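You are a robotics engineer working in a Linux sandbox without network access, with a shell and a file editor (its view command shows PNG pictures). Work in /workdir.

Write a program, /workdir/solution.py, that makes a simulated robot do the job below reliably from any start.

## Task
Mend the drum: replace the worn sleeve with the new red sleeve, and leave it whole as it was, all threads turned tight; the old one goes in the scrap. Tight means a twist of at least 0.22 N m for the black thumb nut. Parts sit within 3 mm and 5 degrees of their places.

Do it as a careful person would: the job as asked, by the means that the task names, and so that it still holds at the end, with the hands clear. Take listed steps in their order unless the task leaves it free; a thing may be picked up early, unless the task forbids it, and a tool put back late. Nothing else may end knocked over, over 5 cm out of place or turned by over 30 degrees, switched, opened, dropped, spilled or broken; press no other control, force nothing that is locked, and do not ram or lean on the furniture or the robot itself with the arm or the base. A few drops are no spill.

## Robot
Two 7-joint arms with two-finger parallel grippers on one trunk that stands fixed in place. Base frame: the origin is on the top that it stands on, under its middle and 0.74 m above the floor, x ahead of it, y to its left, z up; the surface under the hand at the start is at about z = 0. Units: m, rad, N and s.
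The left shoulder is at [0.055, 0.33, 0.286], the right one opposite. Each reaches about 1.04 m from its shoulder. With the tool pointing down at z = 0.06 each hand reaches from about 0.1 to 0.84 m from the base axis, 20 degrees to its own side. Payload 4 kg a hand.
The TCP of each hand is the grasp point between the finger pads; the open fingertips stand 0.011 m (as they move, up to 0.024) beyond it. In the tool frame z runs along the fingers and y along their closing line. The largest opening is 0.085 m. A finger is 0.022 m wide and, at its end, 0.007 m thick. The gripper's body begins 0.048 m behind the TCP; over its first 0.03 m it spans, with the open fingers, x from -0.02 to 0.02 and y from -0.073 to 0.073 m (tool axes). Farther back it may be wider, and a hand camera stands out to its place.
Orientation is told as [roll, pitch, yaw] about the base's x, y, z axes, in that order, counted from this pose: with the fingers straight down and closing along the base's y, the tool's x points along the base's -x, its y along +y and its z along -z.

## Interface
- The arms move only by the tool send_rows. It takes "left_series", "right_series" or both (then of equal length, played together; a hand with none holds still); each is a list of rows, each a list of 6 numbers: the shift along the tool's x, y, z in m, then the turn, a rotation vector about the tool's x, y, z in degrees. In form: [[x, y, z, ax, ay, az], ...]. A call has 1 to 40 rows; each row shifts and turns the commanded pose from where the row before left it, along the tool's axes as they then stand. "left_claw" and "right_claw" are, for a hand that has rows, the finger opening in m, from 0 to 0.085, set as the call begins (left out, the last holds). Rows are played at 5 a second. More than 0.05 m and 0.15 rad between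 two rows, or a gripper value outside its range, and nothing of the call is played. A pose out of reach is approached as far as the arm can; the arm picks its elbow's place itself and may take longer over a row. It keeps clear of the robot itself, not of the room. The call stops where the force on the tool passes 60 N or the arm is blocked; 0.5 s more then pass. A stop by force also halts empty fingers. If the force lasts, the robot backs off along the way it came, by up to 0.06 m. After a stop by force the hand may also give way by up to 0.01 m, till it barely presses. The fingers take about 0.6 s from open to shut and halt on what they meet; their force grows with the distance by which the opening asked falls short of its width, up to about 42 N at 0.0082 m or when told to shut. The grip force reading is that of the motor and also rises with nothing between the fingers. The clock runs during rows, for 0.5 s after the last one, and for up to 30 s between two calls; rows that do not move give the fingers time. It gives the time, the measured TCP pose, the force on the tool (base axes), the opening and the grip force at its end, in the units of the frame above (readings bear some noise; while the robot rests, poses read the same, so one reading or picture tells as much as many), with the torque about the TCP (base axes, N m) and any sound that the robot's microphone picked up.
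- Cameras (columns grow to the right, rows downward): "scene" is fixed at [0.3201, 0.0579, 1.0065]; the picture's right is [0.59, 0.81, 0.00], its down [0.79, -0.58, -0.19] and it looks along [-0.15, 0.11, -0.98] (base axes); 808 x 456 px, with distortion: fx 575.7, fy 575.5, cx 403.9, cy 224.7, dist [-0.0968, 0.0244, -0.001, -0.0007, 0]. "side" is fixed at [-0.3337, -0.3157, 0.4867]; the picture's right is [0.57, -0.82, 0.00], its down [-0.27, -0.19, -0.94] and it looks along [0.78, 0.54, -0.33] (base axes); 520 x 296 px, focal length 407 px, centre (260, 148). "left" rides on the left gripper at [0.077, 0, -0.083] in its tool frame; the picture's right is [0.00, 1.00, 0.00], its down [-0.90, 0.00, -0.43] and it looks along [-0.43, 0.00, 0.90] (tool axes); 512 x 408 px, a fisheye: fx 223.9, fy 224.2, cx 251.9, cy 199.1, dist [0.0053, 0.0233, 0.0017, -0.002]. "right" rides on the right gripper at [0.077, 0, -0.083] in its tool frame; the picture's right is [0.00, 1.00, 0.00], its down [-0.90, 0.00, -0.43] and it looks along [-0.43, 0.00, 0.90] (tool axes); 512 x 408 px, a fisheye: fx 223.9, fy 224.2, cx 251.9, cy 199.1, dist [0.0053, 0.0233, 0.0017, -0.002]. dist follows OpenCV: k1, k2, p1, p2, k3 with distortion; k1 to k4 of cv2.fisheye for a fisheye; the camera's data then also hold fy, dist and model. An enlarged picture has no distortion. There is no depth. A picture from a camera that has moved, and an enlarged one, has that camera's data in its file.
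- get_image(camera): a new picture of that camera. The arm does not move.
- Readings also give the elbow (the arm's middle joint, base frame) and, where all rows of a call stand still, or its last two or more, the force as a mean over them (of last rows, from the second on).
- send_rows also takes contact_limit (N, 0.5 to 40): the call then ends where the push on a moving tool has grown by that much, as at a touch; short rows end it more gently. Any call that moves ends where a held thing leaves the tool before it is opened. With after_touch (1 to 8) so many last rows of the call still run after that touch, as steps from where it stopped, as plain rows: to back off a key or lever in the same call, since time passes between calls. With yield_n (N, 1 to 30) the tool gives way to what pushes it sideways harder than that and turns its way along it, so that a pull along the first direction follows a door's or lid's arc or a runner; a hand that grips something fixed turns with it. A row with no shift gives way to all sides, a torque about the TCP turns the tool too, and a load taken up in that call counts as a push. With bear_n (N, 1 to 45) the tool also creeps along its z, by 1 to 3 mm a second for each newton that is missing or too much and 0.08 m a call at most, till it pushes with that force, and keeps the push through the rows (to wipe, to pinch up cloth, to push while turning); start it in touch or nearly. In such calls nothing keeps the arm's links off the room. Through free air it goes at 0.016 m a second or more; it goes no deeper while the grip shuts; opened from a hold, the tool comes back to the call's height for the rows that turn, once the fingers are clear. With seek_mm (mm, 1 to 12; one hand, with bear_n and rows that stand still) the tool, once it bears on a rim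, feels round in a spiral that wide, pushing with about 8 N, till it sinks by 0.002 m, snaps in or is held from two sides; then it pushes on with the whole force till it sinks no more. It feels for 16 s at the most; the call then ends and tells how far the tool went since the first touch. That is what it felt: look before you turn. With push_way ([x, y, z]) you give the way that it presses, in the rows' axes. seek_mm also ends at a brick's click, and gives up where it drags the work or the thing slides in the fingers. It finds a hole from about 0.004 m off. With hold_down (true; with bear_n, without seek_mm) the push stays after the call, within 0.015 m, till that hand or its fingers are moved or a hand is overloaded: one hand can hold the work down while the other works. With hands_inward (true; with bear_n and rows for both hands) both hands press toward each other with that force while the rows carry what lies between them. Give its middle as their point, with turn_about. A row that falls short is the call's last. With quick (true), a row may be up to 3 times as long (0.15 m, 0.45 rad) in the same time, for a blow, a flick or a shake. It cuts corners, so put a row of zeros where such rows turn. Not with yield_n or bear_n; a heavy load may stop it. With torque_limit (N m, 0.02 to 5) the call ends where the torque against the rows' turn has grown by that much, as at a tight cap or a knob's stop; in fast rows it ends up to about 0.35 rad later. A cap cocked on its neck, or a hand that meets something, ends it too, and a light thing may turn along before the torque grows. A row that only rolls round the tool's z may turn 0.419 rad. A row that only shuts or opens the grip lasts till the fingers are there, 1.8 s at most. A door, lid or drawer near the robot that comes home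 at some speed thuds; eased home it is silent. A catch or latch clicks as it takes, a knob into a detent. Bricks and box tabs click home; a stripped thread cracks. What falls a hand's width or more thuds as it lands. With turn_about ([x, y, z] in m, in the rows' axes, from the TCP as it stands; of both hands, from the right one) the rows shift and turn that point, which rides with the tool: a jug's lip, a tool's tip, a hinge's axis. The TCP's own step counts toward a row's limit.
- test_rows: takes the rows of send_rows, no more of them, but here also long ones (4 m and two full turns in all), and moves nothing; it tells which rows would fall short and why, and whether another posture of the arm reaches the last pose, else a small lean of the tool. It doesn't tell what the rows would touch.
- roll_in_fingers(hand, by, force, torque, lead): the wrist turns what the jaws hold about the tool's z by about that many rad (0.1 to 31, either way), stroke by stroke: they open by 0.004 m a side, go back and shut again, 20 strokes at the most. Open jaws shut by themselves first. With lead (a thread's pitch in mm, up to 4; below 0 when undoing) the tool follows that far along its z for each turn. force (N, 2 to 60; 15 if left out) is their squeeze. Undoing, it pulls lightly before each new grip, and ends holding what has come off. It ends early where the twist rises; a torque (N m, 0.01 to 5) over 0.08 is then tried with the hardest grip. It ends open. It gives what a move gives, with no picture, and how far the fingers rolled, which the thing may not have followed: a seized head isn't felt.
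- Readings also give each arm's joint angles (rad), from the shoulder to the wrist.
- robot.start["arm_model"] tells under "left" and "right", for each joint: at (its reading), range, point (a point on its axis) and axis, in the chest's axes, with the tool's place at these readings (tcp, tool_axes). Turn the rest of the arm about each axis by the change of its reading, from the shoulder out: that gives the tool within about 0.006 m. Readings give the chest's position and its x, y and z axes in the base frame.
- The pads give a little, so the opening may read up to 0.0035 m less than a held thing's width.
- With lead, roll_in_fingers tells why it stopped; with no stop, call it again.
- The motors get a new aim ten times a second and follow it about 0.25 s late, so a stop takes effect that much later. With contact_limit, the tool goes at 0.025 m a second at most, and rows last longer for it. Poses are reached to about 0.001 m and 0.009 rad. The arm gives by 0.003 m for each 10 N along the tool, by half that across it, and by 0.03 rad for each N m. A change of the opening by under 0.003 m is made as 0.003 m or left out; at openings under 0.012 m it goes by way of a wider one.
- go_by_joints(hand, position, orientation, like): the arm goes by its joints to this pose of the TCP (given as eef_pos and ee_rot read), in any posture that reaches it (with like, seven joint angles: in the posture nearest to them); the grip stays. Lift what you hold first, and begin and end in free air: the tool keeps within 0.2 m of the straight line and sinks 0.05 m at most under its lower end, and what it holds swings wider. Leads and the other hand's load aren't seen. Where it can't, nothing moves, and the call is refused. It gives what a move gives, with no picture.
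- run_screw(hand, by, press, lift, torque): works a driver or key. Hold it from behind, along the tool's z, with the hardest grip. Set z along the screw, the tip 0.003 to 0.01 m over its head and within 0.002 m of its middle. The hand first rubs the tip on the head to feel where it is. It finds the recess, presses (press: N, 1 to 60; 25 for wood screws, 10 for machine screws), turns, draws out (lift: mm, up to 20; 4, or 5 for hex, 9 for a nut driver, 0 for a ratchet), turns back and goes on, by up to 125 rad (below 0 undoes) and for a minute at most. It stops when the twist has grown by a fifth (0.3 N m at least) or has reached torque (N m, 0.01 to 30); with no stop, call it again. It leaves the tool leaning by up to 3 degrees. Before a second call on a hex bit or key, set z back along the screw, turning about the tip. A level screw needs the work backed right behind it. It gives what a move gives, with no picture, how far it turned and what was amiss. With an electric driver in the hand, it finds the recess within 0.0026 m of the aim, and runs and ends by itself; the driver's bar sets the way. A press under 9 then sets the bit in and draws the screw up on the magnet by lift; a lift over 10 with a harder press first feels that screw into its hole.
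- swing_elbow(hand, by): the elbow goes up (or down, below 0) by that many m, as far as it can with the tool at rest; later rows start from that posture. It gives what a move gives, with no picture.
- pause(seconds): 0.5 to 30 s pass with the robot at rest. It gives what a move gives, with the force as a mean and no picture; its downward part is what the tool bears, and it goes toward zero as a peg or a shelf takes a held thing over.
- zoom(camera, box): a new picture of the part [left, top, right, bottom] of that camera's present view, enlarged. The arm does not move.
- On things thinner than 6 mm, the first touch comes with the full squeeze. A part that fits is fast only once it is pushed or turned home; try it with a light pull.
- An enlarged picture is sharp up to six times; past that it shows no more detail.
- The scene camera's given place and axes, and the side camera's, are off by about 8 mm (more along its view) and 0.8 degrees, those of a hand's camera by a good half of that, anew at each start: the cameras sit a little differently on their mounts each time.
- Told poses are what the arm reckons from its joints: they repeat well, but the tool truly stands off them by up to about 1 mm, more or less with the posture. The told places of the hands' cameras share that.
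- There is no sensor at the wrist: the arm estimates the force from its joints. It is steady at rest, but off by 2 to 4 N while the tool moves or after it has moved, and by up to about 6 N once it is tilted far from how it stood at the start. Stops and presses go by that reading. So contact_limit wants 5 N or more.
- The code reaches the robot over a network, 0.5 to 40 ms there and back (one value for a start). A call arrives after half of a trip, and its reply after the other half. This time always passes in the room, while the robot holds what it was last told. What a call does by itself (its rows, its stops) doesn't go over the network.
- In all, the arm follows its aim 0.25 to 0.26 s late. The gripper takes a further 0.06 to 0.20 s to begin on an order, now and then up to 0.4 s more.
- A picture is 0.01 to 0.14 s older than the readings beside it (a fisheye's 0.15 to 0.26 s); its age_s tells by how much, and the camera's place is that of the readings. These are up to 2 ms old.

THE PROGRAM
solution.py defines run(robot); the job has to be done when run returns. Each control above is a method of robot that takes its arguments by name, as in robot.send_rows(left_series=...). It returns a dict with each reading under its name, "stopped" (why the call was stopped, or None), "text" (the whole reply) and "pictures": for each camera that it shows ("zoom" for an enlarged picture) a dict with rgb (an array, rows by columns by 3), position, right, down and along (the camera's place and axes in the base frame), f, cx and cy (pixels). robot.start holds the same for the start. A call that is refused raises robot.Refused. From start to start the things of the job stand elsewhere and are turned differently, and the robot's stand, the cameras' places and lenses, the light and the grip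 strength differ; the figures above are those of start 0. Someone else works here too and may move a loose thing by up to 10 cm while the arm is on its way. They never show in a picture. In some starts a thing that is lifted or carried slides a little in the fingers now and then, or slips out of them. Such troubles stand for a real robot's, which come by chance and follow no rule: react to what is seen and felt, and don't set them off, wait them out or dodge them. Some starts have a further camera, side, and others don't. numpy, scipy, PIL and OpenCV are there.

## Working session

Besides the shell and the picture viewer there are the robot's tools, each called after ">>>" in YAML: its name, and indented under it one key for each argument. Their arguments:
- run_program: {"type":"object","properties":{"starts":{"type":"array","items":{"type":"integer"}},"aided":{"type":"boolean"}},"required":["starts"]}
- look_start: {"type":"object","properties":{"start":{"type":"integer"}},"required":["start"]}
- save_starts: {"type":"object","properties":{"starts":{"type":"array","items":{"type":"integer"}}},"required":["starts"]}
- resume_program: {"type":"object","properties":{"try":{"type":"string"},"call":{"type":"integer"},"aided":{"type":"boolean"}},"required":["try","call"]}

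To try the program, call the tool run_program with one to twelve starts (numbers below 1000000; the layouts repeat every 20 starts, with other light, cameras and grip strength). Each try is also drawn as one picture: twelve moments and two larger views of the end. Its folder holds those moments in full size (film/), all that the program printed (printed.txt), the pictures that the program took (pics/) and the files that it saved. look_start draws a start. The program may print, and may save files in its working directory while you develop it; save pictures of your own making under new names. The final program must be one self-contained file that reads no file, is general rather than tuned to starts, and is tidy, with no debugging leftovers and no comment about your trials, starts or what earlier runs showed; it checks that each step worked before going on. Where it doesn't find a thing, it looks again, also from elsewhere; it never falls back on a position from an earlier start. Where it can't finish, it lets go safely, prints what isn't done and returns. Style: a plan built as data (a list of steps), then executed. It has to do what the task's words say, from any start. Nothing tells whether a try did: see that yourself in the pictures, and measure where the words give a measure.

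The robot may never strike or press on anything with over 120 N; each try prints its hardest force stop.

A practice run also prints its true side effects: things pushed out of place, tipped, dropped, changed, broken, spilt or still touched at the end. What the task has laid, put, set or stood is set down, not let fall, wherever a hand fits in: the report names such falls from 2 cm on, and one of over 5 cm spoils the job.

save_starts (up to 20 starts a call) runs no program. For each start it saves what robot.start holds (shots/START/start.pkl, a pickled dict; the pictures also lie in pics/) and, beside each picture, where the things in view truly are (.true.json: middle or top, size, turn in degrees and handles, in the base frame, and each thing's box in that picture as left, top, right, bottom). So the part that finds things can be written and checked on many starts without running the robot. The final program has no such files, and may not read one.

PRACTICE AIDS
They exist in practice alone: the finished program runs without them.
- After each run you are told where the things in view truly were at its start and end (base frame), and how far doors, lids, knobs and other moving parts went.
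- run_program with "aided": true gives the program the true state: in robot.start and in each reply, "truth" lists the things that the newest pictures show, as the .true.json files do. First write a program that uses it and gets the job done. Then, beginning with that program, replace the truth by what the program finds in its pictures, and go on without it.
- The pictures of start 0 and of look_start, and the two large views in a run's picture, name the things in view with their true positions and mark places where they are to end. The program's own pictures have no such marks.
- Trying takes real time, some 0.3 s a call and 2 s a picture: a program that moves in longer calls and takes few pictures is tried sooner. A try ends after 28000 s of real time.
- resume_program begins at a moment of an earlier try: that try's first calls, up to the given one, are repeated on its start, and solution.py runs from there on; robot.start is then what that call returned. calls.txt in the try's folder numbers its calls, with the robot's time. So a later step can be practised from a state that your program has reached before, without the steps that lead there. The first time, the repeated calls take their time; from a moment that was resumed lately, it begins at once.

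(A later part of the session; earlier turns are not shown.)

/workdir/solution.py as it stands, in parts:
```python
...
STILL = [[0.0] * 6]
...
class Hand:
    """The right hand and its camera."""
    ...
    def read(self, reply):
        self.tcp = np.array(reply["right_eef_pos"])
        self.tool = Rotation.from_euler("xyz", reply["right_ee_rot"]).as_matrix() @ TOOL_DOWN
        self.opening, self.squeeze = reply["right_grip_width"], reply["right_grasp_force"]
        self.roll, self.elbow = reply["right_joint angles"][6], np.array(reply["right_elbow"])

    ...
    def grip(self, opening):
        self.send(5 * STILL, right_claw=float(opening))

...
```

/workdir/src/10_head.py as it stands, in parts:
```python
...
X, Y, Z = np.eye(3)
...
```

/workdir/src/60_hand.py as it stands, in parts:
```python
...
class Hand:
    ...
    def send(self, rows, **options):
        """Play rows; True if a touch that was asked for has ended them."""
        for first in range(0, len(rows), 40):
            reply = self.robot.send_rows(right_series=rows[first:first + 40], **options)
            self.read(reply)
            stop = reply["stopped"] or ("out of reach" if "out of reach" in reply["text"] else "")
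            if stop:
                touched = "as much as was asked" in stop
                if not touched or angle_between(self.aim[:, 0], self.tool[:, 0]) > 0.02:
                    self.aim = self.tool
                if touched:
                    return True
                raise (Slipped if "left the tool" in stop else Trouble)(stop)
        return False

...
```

>>> run_program:
  starts: [2]
  aided: true

```text
start 2: the program ran to its end; ended at 730 s after 235 calls; force stops 0; side effects: none; picture: runs/011_start2/film.png
truly, at the start (base frame, m): red sleeve middle [0.261, -0.033, 0.038], turned 10.0 degrees; clamp washer middle [0.275, 0.11, 0.107], turned -90.0 degrees; black thumb nut middle [0.275, 0.11, 0.125], turned -90.0 degrees; worn sleeve middle [0.275, 0.11, 0.062], turned -90.0 degrees; scrap top [0.194, 0.262, 0.004], turned -81.0 degrees; leaflet middle [0.469, 0.046, 0.133], turned -93.0 degrees; scrap tray middle [0.194, 0.262, 0.015], turned -81.0 degrees; wide green sleeve middle [0.315, -0.11, 0.038], turned 90.0 degrees
truly, at the end (base frame, m): red sleeve middle [0.275, 0.11, 0.062], turned 10.0 degrees; clamp washer middle [0.276, 0.11, 0.107], turned -105.0 degrees; black thumb nut middle [0.275, 0.11, 0.125], turned -81.0 degrees; worn sleeve middle [0.193, 0.266, 0.042], turned -120.0 degrees; scrap top [0.194, 0.262, 0.004], turned -81.0 degrees; wide green sleeve middle [0.315, -0.11, 0.038], turned 90.0 degrees; leaflet middle [0.469, 0.046, 0.133], turned -93.0 degrees; scrap tray middle [0.194, 0.262, 0.015], turned -81.0 degrees; domed knob middle [0.245, -0.27, 0.016], turned 90.0 degrees; red cone ring middle [0.315, -0.27, 0.012], turned -90.0 degrees
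The drum has its new sleeve, and the worn one is in the scrap.
t 729.9 pics 67
```

```bash
cd /workdir; wc -l src/*; cut -c1-210 runs/011_start2/log.txt | sed -n '20,400p' | sed 's/send_rows/sr/; s/the force on the tool changed by as much as was asked; the commanded p/TOUCH/; s/   */ /g'
```

```text
   55 src/10_head.py
  105 src/20_shapes.py
  107 src/30_view.py
  112 src/40_fit.py
  142 src/50_bench.py
  141 src/60_hand.py
  110 src/70_grips.py
  508 src/80_job.py
   42 src/90_plan.py
 1322 total
 41.2 drum [275.8 110.5 0. ] mount [ 2.3 2.2 -1.6 -3.9 3.3 2.6] tray [195. 265. 0.]
 41.2 == find the red sleeve
 44.6 #30 sr 11 pos [219.7 -80.3 339.2] F [-0.4 -0.4 -0.1] Tz -0.05 w 85.1 g 0 el 0.71 
 48.0 #32 sr 14 pos [209.4 20.3 340.7] F [ 0.4 -1. 0.1] Tz 0.07 w 85.1 g 0 el 0.70 
 50.3 #34 sr 9 pos [ 280.8 -169.7 339.9] F [ 0. -1.3 0.1] Tz -0.08 w 85.1 g 0 el 0.70 
 50.3 examine red sleeve pic 16 q 0.83 world [263.1 -32.7 35.7] tilt 0.1 true [261. -33. 38.] 0 [265. -35. 0.]
 50.3 == undo the nut
 54.2 #36 sr 13 pos [276.1 110.9 190.8] F [-0.2 -1.2 0.4] Tz 0.0 w 85.1 g 0 el 0.65 
 55.3 #37 sr 3 pos [275.7 110.3 186.5] F [-0.4 -0.4 0.2] Tz 0.03 w 58.1 g 0 el 0.65 limit=10 _claw=0.0576 
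 55.3 glance nut pic 17 q 0.76 world [275.4 110.1 126.1] tilt 0.4 true [275. 110. 125.] 0
 57.0 #39 sr 5 pos [275.2 110.1 171. ] F [-1. -0.2 0. ] Tz -0.05 w 58.1 g 0 el 0.64 limit=7 
 59.1 #40 sr 8 pos [275.1 110.4 142. ] F [-1.2 -0.7 -0.2] Tz 0.19 w 58.1 g 0 el 0.63 limit=7 
 60.2 #41 sr 3 pos [276.2 109.8 142.1] F [-0.5 -0.2 -0.8] Tz 0.16 w 58.1 g 0 el 0.63 
 133.5 #42 roll_in_f 0 pos [274.9 109.7 144.6] F [ 0.2 0.9 -0.8] Tz -0.08 w 49.6 g 0 el 0.57 by=-15 lead=-1.25 force=40 fingers rolled: -13.963 strokes: 5
 134.7 #43 swing_elb 0 pos [274.9 109.7 144.8] F [ 0.4 0.3 -0.6] Tz -0.05 w 49.6 g 0 el 0.59 by=0.0609 right hand out of reach, approached as far as the arm can: row 1
 137.8 #44 sr 13 pos [275.5 110.8 188.5] F [-0.8 0.1 -0.3] Tz -0.2 w 57.7 g 0 el 0.63 limit=10 _claw=0.0576 
 137.8 glance nut pic 18 q 0.78 world [275.3 110.3 128.6] tilt 0.4 true [275. 110. 128.] 0
 139.5 #46 sr 5 pos [275.2 109.6 174.2] F [-0.2 0.1 -0.9] Tz -0.09 w 57.7 g 0 el 0.63 limit=7 
 141.8 #47 sr 9 pos [275.3 110.2 143.8] F [-0.5 -0.4 0.3] Tz 0.11 w 57.7 g 0 el 0.62 limit=7 
 142.9 #48 sr 3 pos [275.4 110.2 143.9] F [-0.4 -0.3 0.1] Tz 0.11 w 57.7 g 0 el 0.62 
 216.0 #49 roll_in_f 0 pos [275. 110.1 146.7] F [-0.8 -1.2 0. ] Tz 0.14 w 50.0 g 0 el 0.57 by=-15 lead=-1.25 force=40 fingers rolled: -13.963 strokes: 5
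 217.1 #50 swing_elb 0 pos [275. 110.2 146.6] F [-1.4 -0.8 0.1] Tz 0.01 w 50.0 g 0 el 0.59 by=0.0539 right hand out of reach, approached as far as the arm can: row 1
 220.2 #51 sr 13 pos [275.2 109.7 191.9] F [-0.3 0.6 -0.1] Tz -0.17 w 58.1 g 0 el 0.63 limit=10 _claw=0.0576 
 220.2 glance nut pic 19 q 0.79 world [275.3 110.2 131.4] tilt 0.3 true [275. 110. 131.] 0
 221.9 #53 sr 5 pos [274.6 110.9 176.9] F [-0.6 0.9 1.3] Tz 0.05 w 58.1 g 0 el 0.63 limit=7 
 224.0 #54 sr 8 pos [276.2 110.7 146.5] F [-0.7 -0.5 -0.1] Tz 0.01 w 58.1 g 0 el 0.62 limit=7 
 225.1 #55 sr 3 pos [275.2 110. 147.2] F [-0.4 -0.8 0.4] Tz -0.02 w 58.1 g 0 el 0.62 
 279.5 #56 roll_in_f 0 pos [274.6 109.6 154.5] F [-0.3 1. -0.8] Tz -0.06 w 34.0 g 40 el 0.57 by=-15 lead=-1.25 force=40 it has come off its thread and is still held fingers rolled: -10.821 strokes: 4
 279.5 gauge nut pic 20 q 0.82 hold [ 0.2 -1. 16.2] tilt 0.5 world [275.7 109.4 138.3] foot 126.7 true [275. 110. 138.] 0
 282.2 #58 sr 10 pos [274.7 109.3 192.6] F [-0.6 -1.1 -0.5] Tz -0.11 w 33.7 g 40 el 0.58 limit=15 
 282.2 gauge nut pic 21 q 0.84 hold [-0.2 -0.7 15.9] tilt 0.6 world [275.5 109.6 176.7] foot 165.0 true [275. 110. 176.] 0
 282.2 == set the nut aside
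 285.6 #61 sr 13 pos [ 79.5 140.7 192.6] F [ 0.5 -0.6 0.2] Tz 0.01 w 33.7 g 40 el 0.63 
 285.6 gauge nut pic 22 q 0.86 hold [-0.8 -0.1 16. ] tilt 0.7 world [ 80.2 140.6 176.6] foot 165.1 true [ 80. 141. 176.] 1
 285.6 still_there on the bench True
 285.6 landing cost 0.04 yaw 0.26 lean 1 [ 80. 140. 0.]
 291.9 #64 sr 28 pos [ 78.5 138.4 67.9] F [ 0.1 1.4 -1.6] Tz 0.03 w 33.7 g 40 el 0.58 limit=10 
 291.9 gauge nut pic 24 q 0.85 hold [-0.8 0.3 16.2] tilt 0.7 world [ 79.1 138.6 51.7] foot 40.2 true [ 79. 138. 52.] 1
 294.0 #66 sr 7 pos [ 79.8 140.3 47.7] F [-0.5 0.9 0.9] Tz 0.07 w 33.7 g 39 el 0.57 limit=10 
 295.1 #67 sr 3 pos [ 79.2 139.4 47.9] F [-0.5 0.9 1.1] Tz 0.09 w 33.7 g 40 el 0.57 limit=10 
 296.3 #68 sr 3 pos [ 79.9 140.1 47.6] F [-0.6 0.9 0.8] Tz 0.12 w 33.7 g 40 el 0.57 limit=10 
 297.8 #69 sr 5 pos [ 79.2 139.5 34.1] F [-0.7 2. 0.1] Tz 0.07 w 33.7 g 40 el 0.57 limit=7 
 299.9 #70 sr 9 pos [ 79.7 140.3 28. ] F [-0.2 0.8 0.1] Tz -0.05 w 33.7 g 40 el 0.56 limit=6 stopped in row 8 (right hand): the force on the tool changed by as muc
 299.9 gauge nut pic 25 q 0.79 hold [-0.2 -0.1 15.7] tilt 0.6 world [ 79.8 140.1 12.3] foot 0.8 true [ 80. 140. 12.] 1
 301.9 #72 sr 5 pos [ 79.7 140.4 28. ] F [-0.5 0.8 -0.4] Tz -0.04 w 57.7 g 0 el 0.56 _claw=0.0576 
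 303.8 #73 sr 7 pos [ 79.7 140.3 72.9] F [-0.8 -0.5 -0.3] Tz -0.15 w 57.7 g 0 el 0.58 
 303.8 glance nut pic 26 q 0.81 world [ 80.3 140. 11.6] tilt 0.0 true [ 80. 140. 12.] 0
 303.8 == set the washer aside
 306.5 #75 sr 10 pos [ 79.7 140.7 189.7] F [-0.3 -0.1 -0.6] Tz -0.22 w 57.7 g 0 el 0.63 
 306.5 grip washer cost 0.00 yaw -0.79 lean 0
 309.4 #77 sr 11 pos [276.2 110.4 189.9] F [ 0.3 -0.9 0.6] Tz -0.06 w 57.7 g 0 el 0.64 
 311.3 #78 sr 7 pos [275.2 110.5 169. ] F [ 0.1 -0.3 -0.5] Tz 0.03 w 67.7 g 0 el 0.63 limit=10 _claw=0.0668 
 311.3 glance washer pic 27 q 0.77 world [275.7 110.4 107.1] tilt 0.4 true [275. 110. 107.] 0
 313.1 #80 sr 6 pos [276.1 110. 154. ] F [-1.6 0.1 1.3] Tz -0.01 w 67.7 g 0 el 0.63 limit=7 
 315.4 #81 sr 9 pos [275.2 110.8 124.1] F [ 0.6 -1.1 1.2] Tz -0.01 w 67.7 g 0 el 0.61 limit=7 
 316.6 #82 sr 3 pos [276.1 110.3 124.2] F [ 0.4 -1.4 1. ] Tz 0.02 w 67.7 g 0 el 0.61 
 318.5 #83 sr 5 pos [275.9 110.2 123.9] F [-0.1 -0.9 -0.1] Tz 0.03 w 41.4 g 31 el 0.61 _claw=0.035 
 318.5 gauge washer pic 28 q 0.82 hold [ 0.5 0.7 16.2] tilt -0.7 world [276. 110.9 107.7] foot 100.5 true [275. 110. 108.] 0
 322.2 #85 sr 15 pos [275.9 111.1 188.6] F [ 0.9 -0.7 -1.3] Tz -0.18 w 41.4 g 31 el 0.64 limit=15 
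 322.2 gauge washer pic 29 q 0.82 hold [ 0.5 0.6 16.3] tilt -0.3 world [276. 111.8 172.3] foot 165.3 true [276. 111. 172.] 0
 326.4 #88 sr 17 pos [ 4.6 204.5 189.4] F [ 0. -0.1 -0.2] Tz -0.07 w 41.4 g 32 el 0.61 
 326.4 gauge washer pic 30 q 0.81 hold [ 0.9 1. 16.2] tilt -0.5 world [ 5.1 205.6 173.2] foot 166.0 true [ 4. 205. 173.] 1
 326.4 still_there on the bench True
 326.4 landing cost 0.01 yaw -1.05 lean -0 [ 5. 205. 0.]
 332.8 #91 sr 28 pos [ 5. 202.9 64.2] F [ 0.1 0. -0.1] Tz 0.01 w 41.4 g 31 el 0.57 limit=10 
 332.8 gauge washer pic 32 q 0.80 hold [ 1.1 0.9 16. ] tilt -0.4 world [ 5.3 204.1 48.2] foot 40.9 true [ 5. 203. 48.] 1
 335.0 #93 sr 7 pos [ 4.6 204. 44. ] F [ 0.2 -0.2 0.8] Tz -0.01 w 41.4 g 32 el 0.56 limit=10 
 336.1 #94 sr 3 pos [ 4.5 203.8 42.7] F [0.2 0. 0.8] Tz -0.01 w 41.4 g 32 el 0.56 limit=10 
 337.2 #95 sr 3 pos [ 4.6 203.8 42.8] F [0.1 0.1 0.9] Tz 0.0 w 41.4 g 31 el 0.56 limit=10 
 338.3 #96 sr 3 pos [ 4. 203.1 43.8] F [0.2 0.2 0.2] Tz -0.06 w 41.4 g 31 el 0.56 limit=10 
 339.8 #97 sr 5 pos [ 5. 203.7 28.6] F [0.4 0.2 0.2] Tz -0.06 w 41.4 g 31 el 0.55 limit=7 
 341.9 #98 sr 8 pos [ 4.3 204.1 23.2] F [ 0. -0.8 0.7] Tz 0.0 w 41.4 g 32 el 0.55 limit=6 stopped in row 8 (right hand): the force on the tool changed by as muc
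 341.9 gauge washer pic 33 q 0.81 hold [ 0.8 1. 16. ] tilt -0.5 world [ 5. 205.2 7.2] foot 0.2 true [ 4. 205. 7.] 1
 344.0 #100 sr 5 pos [ 4.3 204.2 23.1] F [-0.2 -0.4 0.3] Tz -0.01 w 67.0 g 0 el 0.55 _claw=0.0668 
 345.9 #101 sr 7 pos [ 4.2 204.6 68.3] F [-0.3 -0.6 0.5] Tz -0.02 w 67.0 g 0 el 0.57 
 345.9 glance washer pic 34 q 0.78 world [ 4.7 205.1 6.9] tilt 0.0 true [ 4. 205. 7.] 0
 345.9 == put the worn sleeve in the scrap
 348.8 #103 sr 11 pos [ 3.5 205.2 189.6] F [0.9 0.5 0.5] Tz 0.03 w 67.0 g 0 el 0.61 
 348.8 grip worn sleeve cost 0.00 yaw -0.79 lean 0
 351.9 #105 sr 12 pos [276.3 110.7 233.9] F [-0.1 -0.3 -0.9] Tz -0.06 w 67.0 g 0 el 0.65 
 356.8 #106 sr 22 pos [276.5 110.2 138. ] F [ 0.5 -1.1 1.3] Tz 0.0 w 67.0 g 0 el 0.62 limit=10 _claw=0.0668 
 356.8 glance worn sleeve pic 35 q 0.76 world [275.9 110.3 60.5] tilt 0.2 true [275. 110. 62.] 0
 358.7 #108 sr 6 pos [275.3 110.3 121. ] F [ 0. -1.5 0.2] Tz 0.0 w 67.0 g 0 el 0.61 limit=7 
 360.8 #109 sr 8 pos [276.8 109.9 91.3] F [-1. -0.3 -0.3] Tz 0.03 w 67.0 g 0 el 0.60 limit=7 
 361.9 #110 sr 3 pos [275.8 110.6 91.4] F [-0.7 -0.3 -0.3] Tz 0.05 w 67.0 g 0 el 0.60 
 363.6 #111 sr 5 pos [275.6 110.4 91.3] F [-0.8 -0.6 -0.1] Tz 0.04 w 42.2 g 14 el 0.60 _claw=0.039 
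 363.6 gauge worn sleeve pic 36 q 0.82 hold [-0.9 0.5 32.2] tilt -0.6 world [276.6 110. 59.1] foot 21.5 true [275. 111. 62.] 0
 370.5 #113 sr 31 pos [275.2 110.9 233.2] F [-0.7 0.4 0.2] Tz -0.14 w 42.2 g 14 el 0.65 limit=15 
 370.5 gauge worn sleeve pic 37 q 0.83 hold [-1. 0.9 31.7] tilt -0.6 world [276.6 110.7 201.5] foot 163.9 true [275. 111. 204.] 0
 373.4 #116 sr 11 pos [193.8 265.9 233. ] F [ 0.2 0.6 -0.6] Tz -0.02 w 42.2 g 14 el 0.57 
 373.4 gauge worn sleeve pic 38 q 0.86 hold [-0.1 0.8 31.7] tilt -0.5 world [194.8 265.8 201.3] foot 163.7 true [194. 266. 203.] 0
 373.4 still_there in the tray True
 373.4 landing cost 0.01 yaw -1.31 lean -1 [195. 265. 0.]
 379.4 #119 sr 26 pos [194.4 264.6 112.9] F [-0.2 0.7 -0.2] Tz -0.08 w 42.2 g 15 el 0.54 limit=10 
 379.4 gauge worn sleeve pic 40 q 0.86 hold [-0.4 0.9 31.7] tilt -0.5 world [195.5 264.1 81.2] foot 43.7 true [195. 265. 83.] 0
 381.3 #121 sr 6 pos [193.5 265.4 93.6] F [-1.2 1.2 0.6] Tz 0.08 w 42.2 g 14 el 0.54 limit=10 
 382.4 #122 sr 3 pos [193.5 265.4 93.7] F [-1.2 1.2 0.7] Tz 0.08 w 42.2 g 15 el 0.54 limit=10 
 383.6 #123 sr 3 pos [194.8 265.4 92.4] F [-1.3 0.5 0.7] Tz 0.07 w 42.2 g 14 el 0.54 limit=10 
 385.1 #124 sr 5 pos [193.9 265.3 79.5] F [-0.9 0.2 0.2] Tz 0.12 w 42.2 g 15 el 0.53 limit=7 
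 387.4 #125 sr 9 pos [193.5 265.7 71.2] F [-0.9 -0.3 1.1] Tz 0.05 w 42.2 g 14 el 0.53 limit=6 
 387.4 gauge worn sleeve pic 41 q 0.84 hold [-0.5 0.7 31.3] tilt -0.7 world [194.4 265.2 39.9] foot 2.3 true [194. 266. 42.] 0
 389.5 #127 sr 5 pos [193.7 265.7 70.3] F [-1.1 -0.1 -0.3] Tz 0.06 w 67.7 g 0 el 0.52 _claw=0.0668 
 391.4 #128 sr 7 pos [193.9 265.2 116. ] F [ 0.3 -0.9 1.1] Tz -0.09 w 67.7 g 0 el 0.54 
 391.4 glance worn sleeve pic 42 q 0.84 world [194.1 266.3 42. ] tilt 0.1 true [193. 266. 42.] 0
 391.4 == slide the red sleeve on
 393.5 #130 sr 7 pos [193.4 265.5 189.6] F [-0.4 0. -0.6] Tz -0.07 w 67.7 g 0 el 0.56 
 393.5 grip red sleeve cost 0.17 yaw -0.26 lean 0
 396.7 #132 sr 13 pos [262.5 -31.9 234.5] F [-1. -0.5 0.4] Tz -0.02 w 67.7 g 0 el 0.69 
 402.7 #133 sr 27 pos [263.2 -32. 111.6] F [-0.9 -0.4 -1.3] Tz 0.02 w 67.7 g 0 el 0.66 limit=10 _claw=0.0668 
 402.7 glance red sleeve pic 43 q 0.84 world [262.5 -32.8 36.1] tilt 0.1 true [261. -33. 38.] 0
 404.5 #135 sr 6 pos [262.3 -33.6 96.6] F [0. 0.7 0.4] Tz -0.04 w 67.7 g 0 el 0.65 limit=7 
 406.6 #136 sr 8 pos [262.6 -33.2 66.9] F [-0.4 -1.2 0.7] Tz -0.01 w 67.7 g 0 el 0.64 limit=7 
 407.7 #137 sr 3 pos [262.7 -33.2 67. ] F [-0.4 -1.2 0.7] Tz -0.01 w 67.7 g 0 el 0.64 
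 409.7 #138 sr 5 pos [262.7 -33.2 66.9] F [-0.4 -1.1 0.9] Tz -0.01 w 42.2 g 14 el 0.64 _claw=0.039 
 409.7 gauge red sleeve pic 44 q 0.81 hold [ 0.1 0.2 31.4] tilt -0.4 world [262.7 -33.1 35.5] foot -2.1 true [261. -33. 38.] 0
 413.6 #140 sr 16 pos [262.5 -31.8 233.4] F [-0.5 0.8 -0.5] Tz -0.04 w 42.2 g 14 el 0.69 
 413.6 gauge red sleeve pic 45 q 0.84 hold [ 0.9 0.4 30.1] tilt -0.0 world [261.8 -31.4 203.3] foot 165.7 true [261. -32. 204.] 0
 416.3 #143 sr 10 pos [276.5 109.9 232. ] F [ 0. -1.6 -1. ] Tz 0.0 w 42.2 g 14 el 0.64 
 416.3 gauge red sleeve pic 46 q 0.85 hold [ 0.6 0.4 29.8] tilt 0.1 world [276.1 110.2 202.2] foot 164.6 true [275. 110. 203.] 0
 416.3 landing cost 0.00 yaw -0.26 lean -0 [275.8 110.5 0. ]
 418.6 #145 sr 8 pos [275.9 110.3 202.5] F [ 0.2 -0.3 -0.5] Tz -0.12 w 42.2 g 14 el 0.63 limit=7 
 420.7 #146 sr 8 pos [275.7 109.9 174.2] F [-0.4 -0.2 1. ] Tz -0.05 w 42.2 g 14 el 0.62 limit=7 
 420.7 gauge red sleeve pic 47 q 0.86 hold [ 0.2 0.5 30.1] tilt -0.1 world [275.7 110.1 144. ] foot 106.5 true [275. 110. 145.] 0
 422.0 #148 sr 3 pos [275.7 110. 174.2] F [-0.4 -0.1 1. ] Tz -0.05 w 42.2 g 14 el 0.62 limit=10 
 423.1 #149 sr 3 pos [276. 110.2 173.1] F [-0.2 -0.3 1.1] Tz 0.01 w 42.2 g 14 el 0.62 limit=10 
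 424.2 #150 sr 3 pos [275.4 110.6 174.4] F [0.3 0. 1.2] Tz 0.01 w 42.2 g 14 el 0.62 limit=10 
 426.6 #151 sr 9 pos [276.8 109.8 154.7] F [-0.3 0.5 -0.3] Tz -0.08 w 42.2 g 14 el 0.62 limit=7 
 428.9 #152 sr 9 pos [275.1 109.4 135.9] F [ 0.1 -0.5 -0.6] Tz -0.04 w 42.2 g 14 el 0.61 limit=7 
 431.2 #153 sr 9 pos [276. 110.8 115.6] F [-0.7 -0.4 -0.3] Tz 0.06 w 42.2 g 14 el 0.60 limit=7 
 433.5 #154 sr 9 pos [276. 109.8 96.1] F [ 0.5 -0.2 -1. ] Tz -0.01 w 42.2 g 14 el 0.59 limit=7 
 434.6 #155 sr 3 pos [276. 110. 94.] F [ 0.4 -0.1 -1.4] Tz 0.13 w 42.2 g 14 el 0.59 limit=7 
 436.3 #156 sr 6 pos [275.9 110.7 91. ] F [ 0.2 -0.6 0.4] Tz 0.08 w 42.2 g 14 el 0.59 limit=6 stopped in row 6 (right hand): the force on the tool changed by as muc
 436.3 gauge red sleeve pic 48 q 0.83 hold [-1.8 0.6 33.3] tilt -1.6 world [277.8 110.5 57.7] foot 19.6 true [275. 111. 62.] 0
 438.2 #158 sr 5 pos [275.8 110.7 91. ] F [ 0.2 -0.3 0.1] Tz 0.09 w 67.7 g 0 el 0.59 _claw=0.0668 
 440.1 #159 sr 7 pos [275.8 110.6 136.4] F [-1.3 -0.3 -0.5] Tz -0.08 w 67.7 g 0 el 0.61 
 440.1 glance red sleeve pic 49 q 0.81 world [275.6 110.8 61.1] tilt 0.1 true [275. 110. 62.] 0
 440.1 == put the washer back
 442.0 #161 sr 6 pos [275.4 110.5 189.9] F [ 0.5 -0.5 -1.5] Tz -0.07 w 67.7 g 0 el 0.63 
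 442.0 grip washer cost 0.00 yaw -1.05 lean 0
 445.0 #163 sr 12 pos [ 4.6 204.7 188.7] F [-1.1 -0.5 0.4] Tz 0.09 w 67.7 g 0 el 0.61 
 450.7 #164 sr 26 pos [ 4.9 204.7 68.7] F [-0.1 -1.5 0.2] Tz -0.03 w 67.3 g 0 el 0.57 limit=10 _claw=0.0668 
 450.7 glance washer pic 50 q 0.78 world [ 4.9 205. 6.8] tilt 0.0 true [ 4. 205. 7.] 0
 452.4 #166 sr 5 pos [ 5.6 204.6 53.3] F [-0.5 -2.8 0.2] Tz 0.08 w 67.3 g 0 el 0.56 limit=7 
 454.5 #167 sr 8 pos [ 4.3 204.6 24.5] F [1.1 0.1 0.1] Tz -0.03 w 67.7 g 0 el 0.55 limit=7 
 455.6 #168 sr 3 pos [ 4.9 205.1 23.4] F [1.2 0.5 0.4] Tz -0.07 w 67.3 g 0 el 0.55 
 457.6 #169 sr 5 pos [ 4.9 205.1 23.4] F [1. 0.5 0.6] Tz -0.06 w 41.4 g 32 el 0.55 _claw=0.035 
 457.6 gauge washer pic 51 q 0.82 hold [ 0.3 0.9 16.6] tilt -0.3 world [ 5.6 205.8 6.8] foot -0.3 true [ 5. 205. 7.] 0
 461.5 #171 sr 16 pos [ 4.2 205.8 188.7] F [-1.5 0.5 -1.1] Tz 0.02 w 41.4 g 31 el 0.61 
 461.5 gauge washer pic 52 q 0.81 hold [ 0.1 0.8 16.5] tilt -0.5 world [ 4.9 206.3 172.2] foot 165.0 true [ 4. 206. 172.] 0
 465.7 #174 sr 17 pos [275.2 109.2 190.5] F [-1.9 0.5 0.1] Tz -0.05 w 41.4 g 31 el 0.64 
 465.7 gauge washer pic 53 q 0.84 hold [ 0.3 0.7 16.5] tilt -0.4 world [275.8 109.7 174. ] foot 166.9 true [275. 109. 174.] 0
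 465.7 landing cost 0.01 yaw -1.05 lean -0 [275.8 110.5 0. ]
 468.2 #176 sr 9 pos [275.1 109.9 159.7] F [-0.8 0.1 -0.1] Tz 0.1 w 41.4 g 32 el 0.63 limit=7 
 469.3 #177 sr 3 pos [275.1 109.9 159.6] F [-0.8 0.1 -0.1] Tz 0.1 w 41.4 g 31 el 0.63 limit=7 
 469.3 gauge washer pic 54 q 0.85 hold [ 0.1 0.9 16.6] tilt -0.2 world [275.9 110.3 143. ] foot 135.8 true [275. 110. 143.] 0
 471.6 #179 sr 8 pos [275. 110. 141.4] F [1.3 0.9 0.9] Tz 0.0 w 41.4 g 31 el 0.62 limit=7 
 473.8 #180 sr 8 pos [275. 110.7 126.3] F [ 1.6 0.8 -0.8] Tz -0.02 w 41.4 g 31 el 0.62 limit=7 
 475.4 #181 sr 6 pos [275.4 110.2 123.5] F [1.8 0.3 0.7] Tz -0.01 w 41.4 g 31 el 0.62 limit=6 stopped in row 5 (right hand): the force on the tool changed by as muc
 475.4 gauge washer pic 55 q 0.84 hold [ 0.3 0.7 16.6] tilt -0.6 world [276. 110.7 106.9] foot 99.9 true [276. 110. 107.] 0
 477.5 #183 sr 5 pos [275.3 110.3 123.4] F [1.8 0.8 0.2] Tz -0.01 w 67.0 g 0 el 0.62 _claw=0.0668 
 479.4 #184 sr 7 pos [276. 110.6 168.7] F [-0.6 -0.5 -0.7] Tz -0.14 w 67.0 g 0 el 0.63 
 479.4 glance washer pic 56 q 0.75 world [276.1 110.5 106.9] tilt 0.4 true [276. 110. 107.] 0
 479.4 == put the nut on its stud
 480.9 #186 sr 4 pos [275.7 110.7 189.9] F [-0.9 -0.8 -0.5] Tz 0.08 w 67.0 g 0 el 0.64 
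 480.9 grip nut cost 0.00 yaw -1.57 lean 0
 483.3 #188 sr 9 pos [ 80.5 139.1 191.9] F [ 0.4 -0.9 0.9] Tz -0.01 w 67.0 g 0 el 0.65 
 489.0 #189 sr 26 pos [ 80.4 139.2 72.1] F [-0.2 0.1 0. ] Tz 0.0 w 57.7 g 0 el 0.61 limit=10 _claw=0.0576 
 489.0 glance nut pic 57 q 0.84 world [ 80.6 140.5 11.8] tilt 0.0 true [ 80. 140. 12.] 0
 490.7 #191 sr 5 pos [ 80.5 140. 57. ] F [-0.8 0.1 -0.8] Tz 0.06 w 57.7 g 0 el 0.60 limit=7 
 492.8 #192 sr 8 pos [ 80.2 141.1 27.2] F [-0.3 -0.9 -0.3] Tz 0.13 w 57.7 g 0 el 0.59 limit=7 
 493.9 #193 sr 3 pos [ 81. 140.5 27.7] F [-0.8 -0.9 0.1] Tz 0.16 w 57.7 g 0 el 0.59 
 495.9 #194 sr 5 pos [ 81. 140.5 27.6] F [-0.7 -0.8 0. ] Tz 0.16 w 32.9 g 40 el 0.59 _claw=0 
 495.9 gauge nut pic 58 q 0.80 hold [ 0.9 0.7 15.3] tilt 0.1 world [ 81.7 141.4 12.3] foot 0.8 true [ 81. 140. 12.] 1
 499.8 #196 sr 16 pos [ 80.9 140. 191.3] F [ 1.8 0.5 -1.3] Tz -0.13 w 32.9 g 40 el 0.65 
 499.8 gauge nut pic 59 q 0.89 hold [ 0.7 0.8 15.4] tilt 0.5 world [ 81.7 140.7 175.9] foot 164.3 true [ 81. 140. 176.] 1
 502.9 #199 sr 12 pos [276.1 109.8 191.2] F [ 0.6 0.5 -0.4] Tz -0.15 w 32.9 g 40 el 0.63 
 502.9 gauge nut pic 60 q 0.91 hold [-0.2 0.6 15.5] tilt 0.6 world [276.5 110.1 175.7] foot 164.2 true [276. 110. 176.] 1
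 502.9 landing cost 0.02 yaw -0.79 lean 1 [275.8 110.5 0. ]
 505.2 #201 sr 8 pos [275.9 110.9 163.4] F [-1.5 -0.6 -0.5] Tz -0.02 w 32.9 g 40 el 0.63 limit=7 
 506.3 #202 sr 3 pos [275.1 110. 163.7] F [-1.4 -0.2 -0.6] Tz -0.03 w 32.9 g 40 el 0.63 limit=7 
 506.3 gauge nut pic 61 q 0.91 hold [-0.4 0.6 16. ] tilt 0.6 world [275.7 110.2 147.7] foot 136.2 true [275. 110. 148.] 1
 507.7 #204 sr 3 pos [275. 110. 163.6] F [-1.3 -0.2 -0.4] Tz -0.03 w 32.9 g 40 el 0.63 limit=10 
 508.8 #205 sr 3 pos [275.3 110.4 162.9] F [-1.3 0.1 -0.9] Tz 0.03 w 32.9 g 40 el 0.63 limit=10 
 509.9 #206 sr 3 pos [275.3 110.4 162.9] F [-1.3 -0.1 -0.9] Tz 0.03 w 32.9 g 40 el 0.63 limit=10 
 511.6 #207 sr 6 pos [275.1 110.8 151.5] F [-0.5 0.5 -1.6] Tz -0.06 w 32.9 g 40 el 0.62 limit=7 
 513.2 #208 sr 6 pos [274.7 110.2 148.9] F [-0.8 -0.3 -0.8] Tz -0.06 w 32.9 g 40 el 0.62 limit=6 stopped in row 6 (right hand): the force on the tool changed by as muc
 513.2 gauge nut pic 62 q 0.88 hold [-0.6 1. 15.5] tilt 1.0 world [275.6 110.5 133.4] foot 121.8 true [275. 110. 133.] 0
 515.3 #210 sr 5 pos [274.8 110.1 148.9] F [-0.9 -0.3 -1.1] Tz -0.03 w 57.7 g 0 el 0.62 _claw=0.0576 
 517.2 #211 sr 7 pos [274.7 110.2 193.9] F [-1. 0.8 0.6] Tz -0.04 w 57.7 g 0 el 0.63 
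 517.2 glance nut pic 63 q 0.87 world [275.6 110.6 133.7] tilt 0.2 true [275. 110. 133.] 0
 517.2 == tighten the nut
 518.9 #213 sr 5 pos [275.9 111.1 194.4] F [-1.3 -0.8 -0.5] Tz -0.03 w 57.7 g 0 el 0.64 limit=10 _claw=0.0576 
 518.9 glance nut pic 64 q 0.88 world [275.5 110.7 133.4] tilt 0.3 true [275. 110. 133.] 0
 520.8 #215 sr 6 pos [275.8 111. 178.2] F [ 0.6 -0.3 -0.6] Tz -0.01 w 57.7 g 0 el 0.63 limit=7 
 522.9 #216 sr 8 pos [274.9 110.3 149.3] F [ 0.6 -1.1 -0.3] Tz -0.01 w 57.7 g 0 el 0.62 limit=7 
 524.0 #217 sr 3 pos [275.5 111.1 148.2] F [ 0.2 -1.3 -0.2] Tz 0.05 w 57.7 g 0 el 0.62 
 587.6 #218 roll_in_f 0 pos [275.3 110.3 145.9] F [-0.5 0.3 0.7] Tz -0.11 w 50.3 g 0 el 0.63 by=15 lead=1.25 force=20 orque=0.32 fingers rolled: 14.992 strokes: 6
 590.5 #219 sr 12 pos [275.7 110.1 191.7] F [-0.1 -0.5 0.3] Tz -0.12 w 57.7 g 0 el 0.65 limit=10 _claw=0.0576 
 590.5 glance nut pic 65 q 0.85 world [276.3 110.1 130.6] tilt 0.4 true [275. 110. 130.] 0
 592.4 #221 sr 6 pos [276.9 110.2 176.3] F [-0.8 0.2 1.1] Tz -0.03 w 57.7 g 0 el 0.64 limit=7 
 594.7 #222 sr 9 pos [276.1 110.2 145.7] F [0. 0. 0.7] Tz -0.02 w 57.7 g 0 el 0.64 limit=7 
 595.8 #223 sr 3 pos [276.1 110.2 145.9] F [0.1 0.1 0.6] Tz -0.02 w 57.7 g 0 el 0.64 
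 659.7 #224 roll_in_f 0 pos [275.1 109.9 143.6] F [ 0.6 -0.5 0.2] Tz -0.12 w 50.0 g 0 el 0.59 by=15 lead=1.25 force=20 orque=0.32 fingers rolled: 14.835 strokes: 6
 660.5 #225 swing_elb 0 pos [275.1 109.9 143.5] F [ 0.7 -0.3 0.1] Tz -0.11 w 50.0 g 0 el 0.59 by=0.0411 right hand out of reach, approached as far as the arm can: row 1
 663.6 #226 sr 13 pos [276.6 110.6 188.7] F [ 0.8 0.3 -0.6] Tz -0.17 w 58.1 g 0 el 0.63 limit=10 _claw=0.0576 
 663.6 glance nut pic 66 q 0.84 world [276. 110.2 127.1] tilt 0.4 true [275. 110. 127.] 0
 665.5 #228 sr 6 pos [275.6 110.2 172.5] F [ 1.1 -0.9 -0.9] Tz 0.19 w 58.1 g 0 el 0.63 limit=7 
 667.6 #229 sr 8 pos [276. 110. 142.8] F [-0.3 -0.5 -0.2] Tz 0.02 w 58.1 g 0 el 0.62 limit=7 
 668.7 #230 sr 3 pos [276. 110. 142.9] F [-0.2 -0.4 -0.2] Tz 0.02 w 58.1 g 0 el 0.62 
 720.8 #231 roll_in_f 0 pos [274.9 110.3 141.5] F [-0.2 -0.9 0.5] Tz -0.16 w 49.6 g 0 el 0.63 by=15 lead=1.25 force=20 orque=0.32 the twist at the wrist rose to the torque asked for fingers rolled: 8.011 st
 722.7 #232 sr 7 pos [274.3 110.3 186.7] F [0.2 0.3 0. ] Tz -0.13 w 57.7 g 0 el 0.65 _claw=0.0576 
 722.7 glance nut pic 67 q 0.85 world [275.9 111.1 126.9] tilt 0.2 true [275. 110. 125.] 0
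 722.7 == take the hand away
 724.0 #234 sr 3 pos [274.3 110.3 189.6] F [-0.3 0.3 0.2] Tz -0.05 w 57.7 g 0 el 0.65 
 729.9 #235 sr 27 pos [209.7 20.5 339.9] F [0. 0.4 0.4] Tz -0.03 w 57.7 g 0 el 0.70 
```

View /workdir/runs/011_start2/film.png

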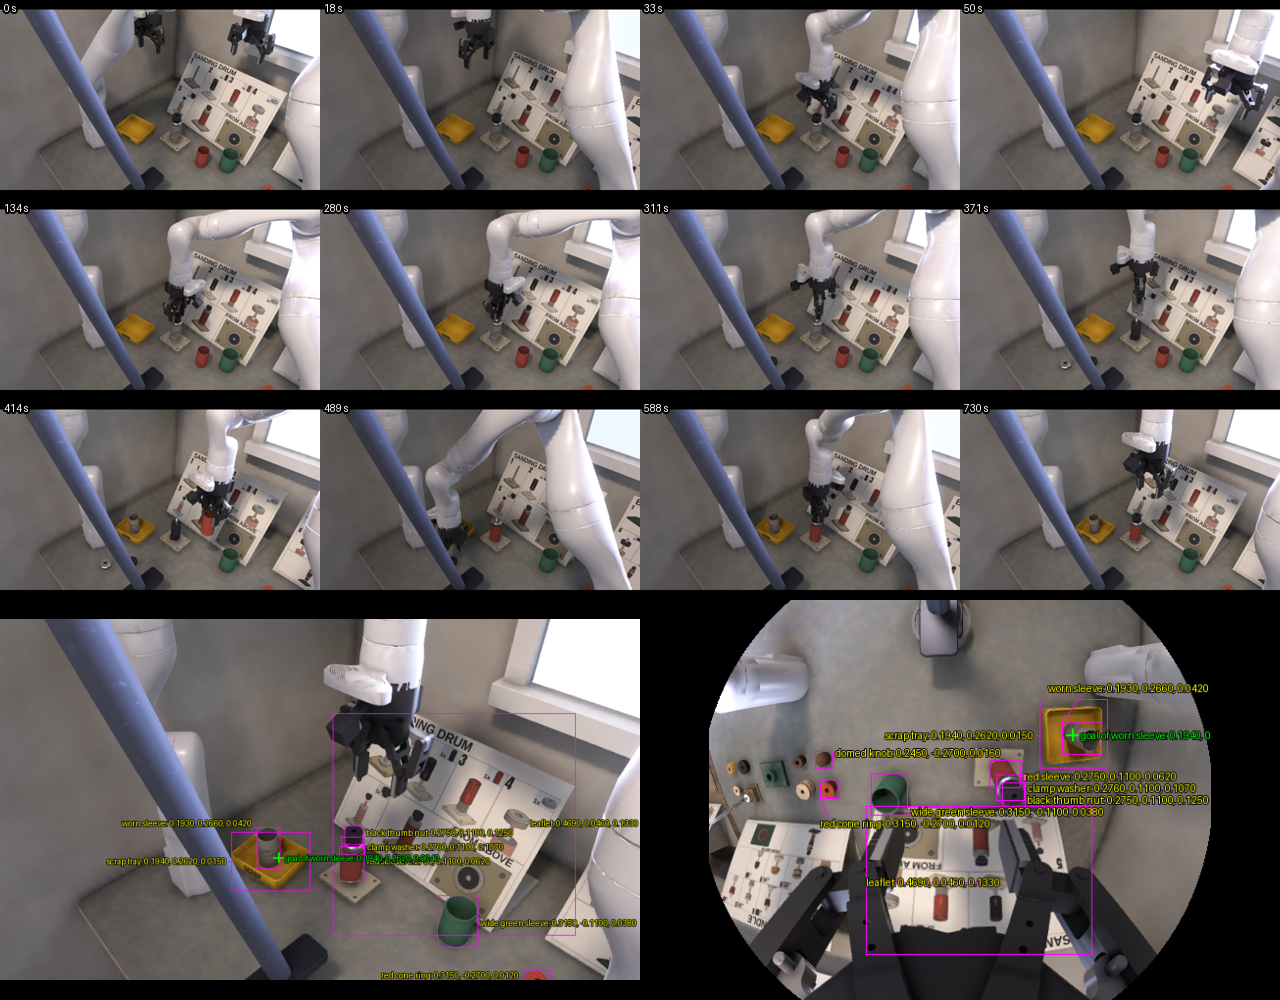

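```bash
cd /workdir; cat > dev/e7.py <<'E'
def run(robot):
    h=Hand.__new__(Hand); h.robot=robot; h.read(robot.start); h.aim=h.tool
    def yaw():
        r=robot.get_image(camera='right')
        return [(t['yaw'],t['centre'][2]) for t in r['truth'] if t['name']=='black thumb nut'][0]
    def step(deg,n=1,tag=''):
        r=robot.send_rows(right_series=[[0,0,0,0,0,deg/n]]*n+2*STILL); h.read(r)
        print(tag,deg,'q7 %.1f'%np.degrees(h.roll),'Tz',r['right_ft_torque'][2],'nut',yaw(),'w',h.opening,r['stopped'] or '',[l for l in r['text'].split('\n') if 'sound' in l or 'crack' in l])
    print('q7',h.roll,yaw())
    for d in (-3,-3,3,3): step(d,2,'open')
    h.grip(0.0)
    for d in [0,0.5,0.5,0.5,0.5,1,1,1,2,2,3,3,5,5,10,10,10]: step(d,2 if d<5 else 6,'grip')
    h.grip(0.06); step(0,1,'open')
E
cat src/*.py dev/e7.py > solution.py; sed -n '229,233p' runs/011_start2/calls.txt
```

```text
229 667.6 s send_rows
230 668.7 s send_rows
231 720.8 s roll_in_fingers
232 722.7 s send_rows
233 722.7 s zoom
```

>>> resume_program:
  try: "011_start2"
  call: 231
  aided: true

```text
start 2: the program ran to its end; ended at 760 s after 47 calls; force stops 0; side effects: none; picture: runs/012_start2/film.png
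truly, at the start (base frame, m): red sleeve middle [0.261, -0.033, 0.038], turned 10.0 degrees; clamp washer middle [0.275, 0.11, 0.107], turned -90.0 degrees; black thumb nut middle [0.275, 0.11, 0.125], turned -90.0 degrees; worn sleeve middle [0.275, 0.11, 0.062], turned -90.0 degrees; scrap top [0.194, 0.262, 0.004], turned -81.0 degrees; leaflet middle [0.469, 0.046, 0.133], turned -93.0 degrees; scrap tray middle [0.194, 0.262, 0.015], turned -81.0 degrees; wide green sleeve middle [0.315, -0.11, 0.038], turned 90.0 degrees
truly, at the end (base frame, m): red sleeve middle [0.275, 0.11, 0.062], turned 10.0 degrees; clamp washer middle [0.276, 0.11, 0.107], turned -105.0 degrees; black thumb nut middle [0.275, 0.11, 0.125], turned -104.0 degrees; worn sleeve middle [0.193, 0.266, 0.042], turned -120.0 degrees; scrap top [0.194, 0.262, 0.004], turned -81.0 degrees; leaflet middle [0.469, 0.046, 0.133], turned -93.0 degrees; scrap tray middle [0.194, 0.262, 0.015], turned -81.0 degrees; wide green sleeve middle [0.315, -0.11, 0.038], turned 90.0 degrees; domed knob middle [0.245, -0.27, 0.016], turned 90.0 degrees; red cone ring middle [0.315, -0.27, 0.012], turned -90.0 degrees
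q7 -1.07 (-81.0, 0.125)
open -3 q7 -59.1 Tz -0.07 nut (-81.0, 0.125) w 0.0496  []
open -3 q7 -56.5 Tz -0.05 nut (-81.0, 0.125) w 0.0496  []
open 3 q7 -58.9 Tz 0.01 nut (-81.0, 0.125) w 0.0496  []
open 3 q7 -61.5 Tz -0.06 nut (-81.0, 0.125) w 0.0496  []
grip 0 q7 -61.6 Tz -0.19 nut (-81.0, 0.125) w 0.0329  []
grip 0.5 q7 -61.8 Tz 0.08 nut (-81.0, 0.125) w 0.0329  []
grip 0.5 q7 -61.9 Tz 0.13 nut (-81.0, 0.125) w 0.0329  []
grip 0.5 q7 -62.5 Tz 0.13 nut (-82.0, 0.125) w 0.0329  []
grip 0.5 q7 -63.0 Tz 0.04 nut (-82.0, 0.125) w 0.0329  []
grip 1 q7 -63.7 Tz 0.12 nut (-83.0, 0.125) w 0.0329  []
grip 1 q7 -64.5 Tz 0.13 nut (-83.0, 0.125) w 0.0329  []
grip 1 q7 -65.3 Tz 0.17 nut (-84.0, 0.125) w 0.0329  []
grip 2 q7 -67.1 Tz 0.3 nut (-86.0, 0.125) w 0.0329  []
grip 2 q7 -68.6 Tz 0.18 nut (-87.0, 0.125) w 0.0329  []
grip 3 q7 -71.4 Tz 0.23 nut (-90.0, 0.125) w 0.0329  []
grip 3 q7 -73.9 Tz 0.3 nut (-93.0, 0.125) w 0.0329  []
grip 5 q7 -77.7 Tz 0.33 nut (-96.0, 0.125) w 0.0329  []
grip 5 q7 -82.4 Tz 0.38 nut (-100.0, 0.125) w 0.0333  []
grip 10 q7 -90.7 Tz 0.38 nut (-104.0, 0.125) w 0.0337  []
grip 10 q7 -99.7 Tz 0.08 nut (-104.0, 0.125) w 0.0337  []
grip 10 q7 -108.0 Tz 0.23 nut (-104.0, 0.125) w 0.0329  []
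open 0 q7 -108.4 Tz 0.11 nut (-104.0, 0.125) w 0.0607  []
```

```bash
cd /workdir; cat > dev/e7.py <<'E'
import json
def run(robot):
    h=Hand.__new__(Hand); h.robot=robot; h.read(robot.start); h.aim=h.tool
    L=[]
    def yaw():
        r=robot.get_image(camera='right')
        return [t['yaw'] for t in r['truth'] if t['name']=='black thumb nut'][0]
    def step(deg,n=1,tag='',pic=False):
        r=robot.send_rows(right_series=[[0,0,0,0,0,deg/n]]*n+STILL); h.read(r)
        L.append([tag,deg,np.degrees(r['right_ee_rot'][2]),r['right_ft_torque'][2],yaw() if pic else None,h.opening,r['right_joint angles']])
        if 'crack' in r['text'] or r['stopped']: print(r['text'])
    for i in range(10): step(-3,2,'open')
    for i in range(10): step(3,2,'open')
    h.grip(0.0)
    for i in range(30): step(-3,2,'undo',i%5==4)
    for i in range(64): step(2,2,'do',i%4==3)
    for i in range(30): step(-3,2,'undo2',i%5==4)
    h.grip(0.06)
    json.dump(L,open('ramp.json','w'))
E
cat src/*.py dev/e7.py > solution.py
```

```text
(no output)
```

>>> resume_program:
  try: "011_start2"
  call: 231
  aided: true

```text
start 2: the program ran to its end; ended at 888 s after 174 calls; force stops 0; side effects: none; picture: runs/013_start2/film.png
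truly, at the start (base frame, m): red sleeve middle [0.261, -0.033, 0.038], turned 10.0 degrees; clamp washer middle [0.275, 0.11, 0.107], turned -90.0 degrees; black thumb nut middle [0.275, 0.11, 0.125], turned -90.0 degrees; worn sleeve middle [0.275, 0.11, 0.062], turned -90.0 degrees; scrap top [0.194, 0.262, 0.004], turned -81.0 degrees; leaflet middle [0.469, 0.046, 0.133], turned -93.0 degrees; scrap tray middle [0.194, 0.262, 0.015], turned -81.0 degrees; wide green sleeve middle [0.315, -0.11, 0.038], turned 90.0 degrees
truly, at the end (base frame, m): red sleeve middle [0.275, 0.11, 0.062], turned 10.0 degrees; clamp washer middle [0.276, 0.11, 0.107], turned -105.0 degrees; black thumb nut middle [0.275, 0.11, 0.126], turned -29.0 degrees; worn sleeve middle [0.193, 0.266, 0.042], turned -120.0 degrees; scrap top [0.194, 0.262, 0.004], turned -81.0 degrees; leaflet middle [0.469, 0.046, 0.133], turned -93.0 degrees; scrap tray middle [0.194, 0.262, 0.015], turned -81.0 degrees; wide green sleeve middle [0.315, -0.11, 0.038], turned 90.0 degrees; domed knob middle [0.245, -0.27, 0.016], turned 90.0 degrees; red cone ring middle [0.315, -0.27, 0.012], turned -90.0 degrees
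```

```bash
cd /workdir; cat > dev/plot_ramp.py <<'E'
import json,sys,cv2,numpy as np
L=json.load(open(sys.argv[1])); im=np.full((520,1000,3),255,np.uint8)
a=np.degrees(np.unwrap(np.radians([l[2] for l in L]))); a0=a[0]
X=lambda v:int(400-(v-a0)*3.5+150); Y=lambda t:int(300-t*450)
for t in np.arange(-.4,.7,.1): cv2.line(im,(0,Y(t)),(1000,Y(t)),(220,220,220)); cv2.putText(im,'%.1f'%t,(0,Y(t)),0,.4,(0,0,0))
for d in range(-120,160,20): cv2.line(im,(X(a0+d),0),(X(a0+d),520),(220,220,220)); cv2.putText(im,str(-d),(X(a0+d),515),0,.4,(0,0,0))
C={'open':(0,160,0),'undo':(255,0,0),'do':(0,0,255),'undo2':(200,0,200)}
for l,v in zip(L,a):
    cv2.circle(im,(X(v),Y(l[3])),3,C[l[0]],-1)
    if l[4] is not None: cv2.putText(im,'%d'%l[4],(X(v)-10,{'undo':20,'do':40,'undo2':60}[l[0]]),0,.35,C[l[0]])
cv2.imwrite('/tmp/a.png',im)
E
python dev/plot_ramp.py runs/013_start2/ramp.json
```

```text
(no output)
```

View /tmp/a.png

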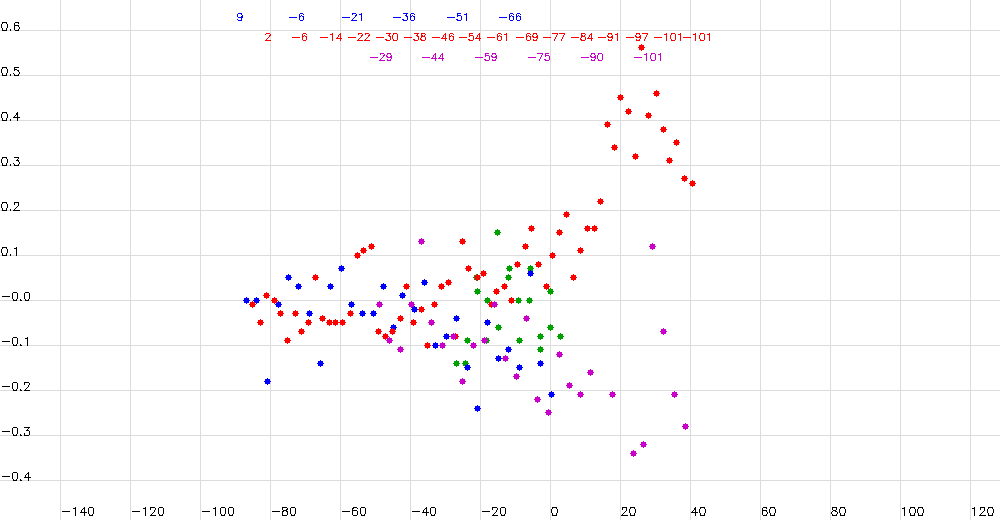

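```bash
cd /workdir; cat > dev/e7.py <<'E'
import json
def run(robot):
    h=Hand.__new__(Hand); h.robot=robot; h.read(robot.start); h.aim=h.tool
    L=[]
    def yaw():
        r=robot.get_image(camera='right')
        return [t['yaw'] for t in r['truth'] if t['name']=='black thumb nut'][0]
    def step(deg,n=1,tag='',pic=False):
        r=robot.send_rows(right_series=[[0,0,0,0,0,deg/n]]*n+STILL); h.read(r)
        L.append([tag,deg,np.degrees(r['right_ee_rot'][2]),r['right_ft_torque'][2],yaw() if pic else None,h.opening,r['right_joint angles']])
        if 'crack' in r['text'] or r['stopped']: print(r['text'])
    for T in (0.4,0.5,0.6,0.8,1.2,2.0,2.0):
        r=robot.roll_in_fingers(hand='right',by=3,force=40,lead=1.25,torque=T); h.read(r)
        print(T,r['time'],r['stopped'],r['fingers rolled'],r['strokes'],'nut',yaw(),h.tcp,h.roll,[l for l in r['text'].split('\n') if 'sound' in l or 'crack' in l])
    h.aim=h.tool
    h.grip(0.0)
    for i in range(50): step(-2,2,'undo',i%5==4)
    h.grip(0.06)
    json.dump(L,open('ramp.json','w'))
E
cat src/*.py dev/e7.py > solution.py
```

```text
(no output)
```

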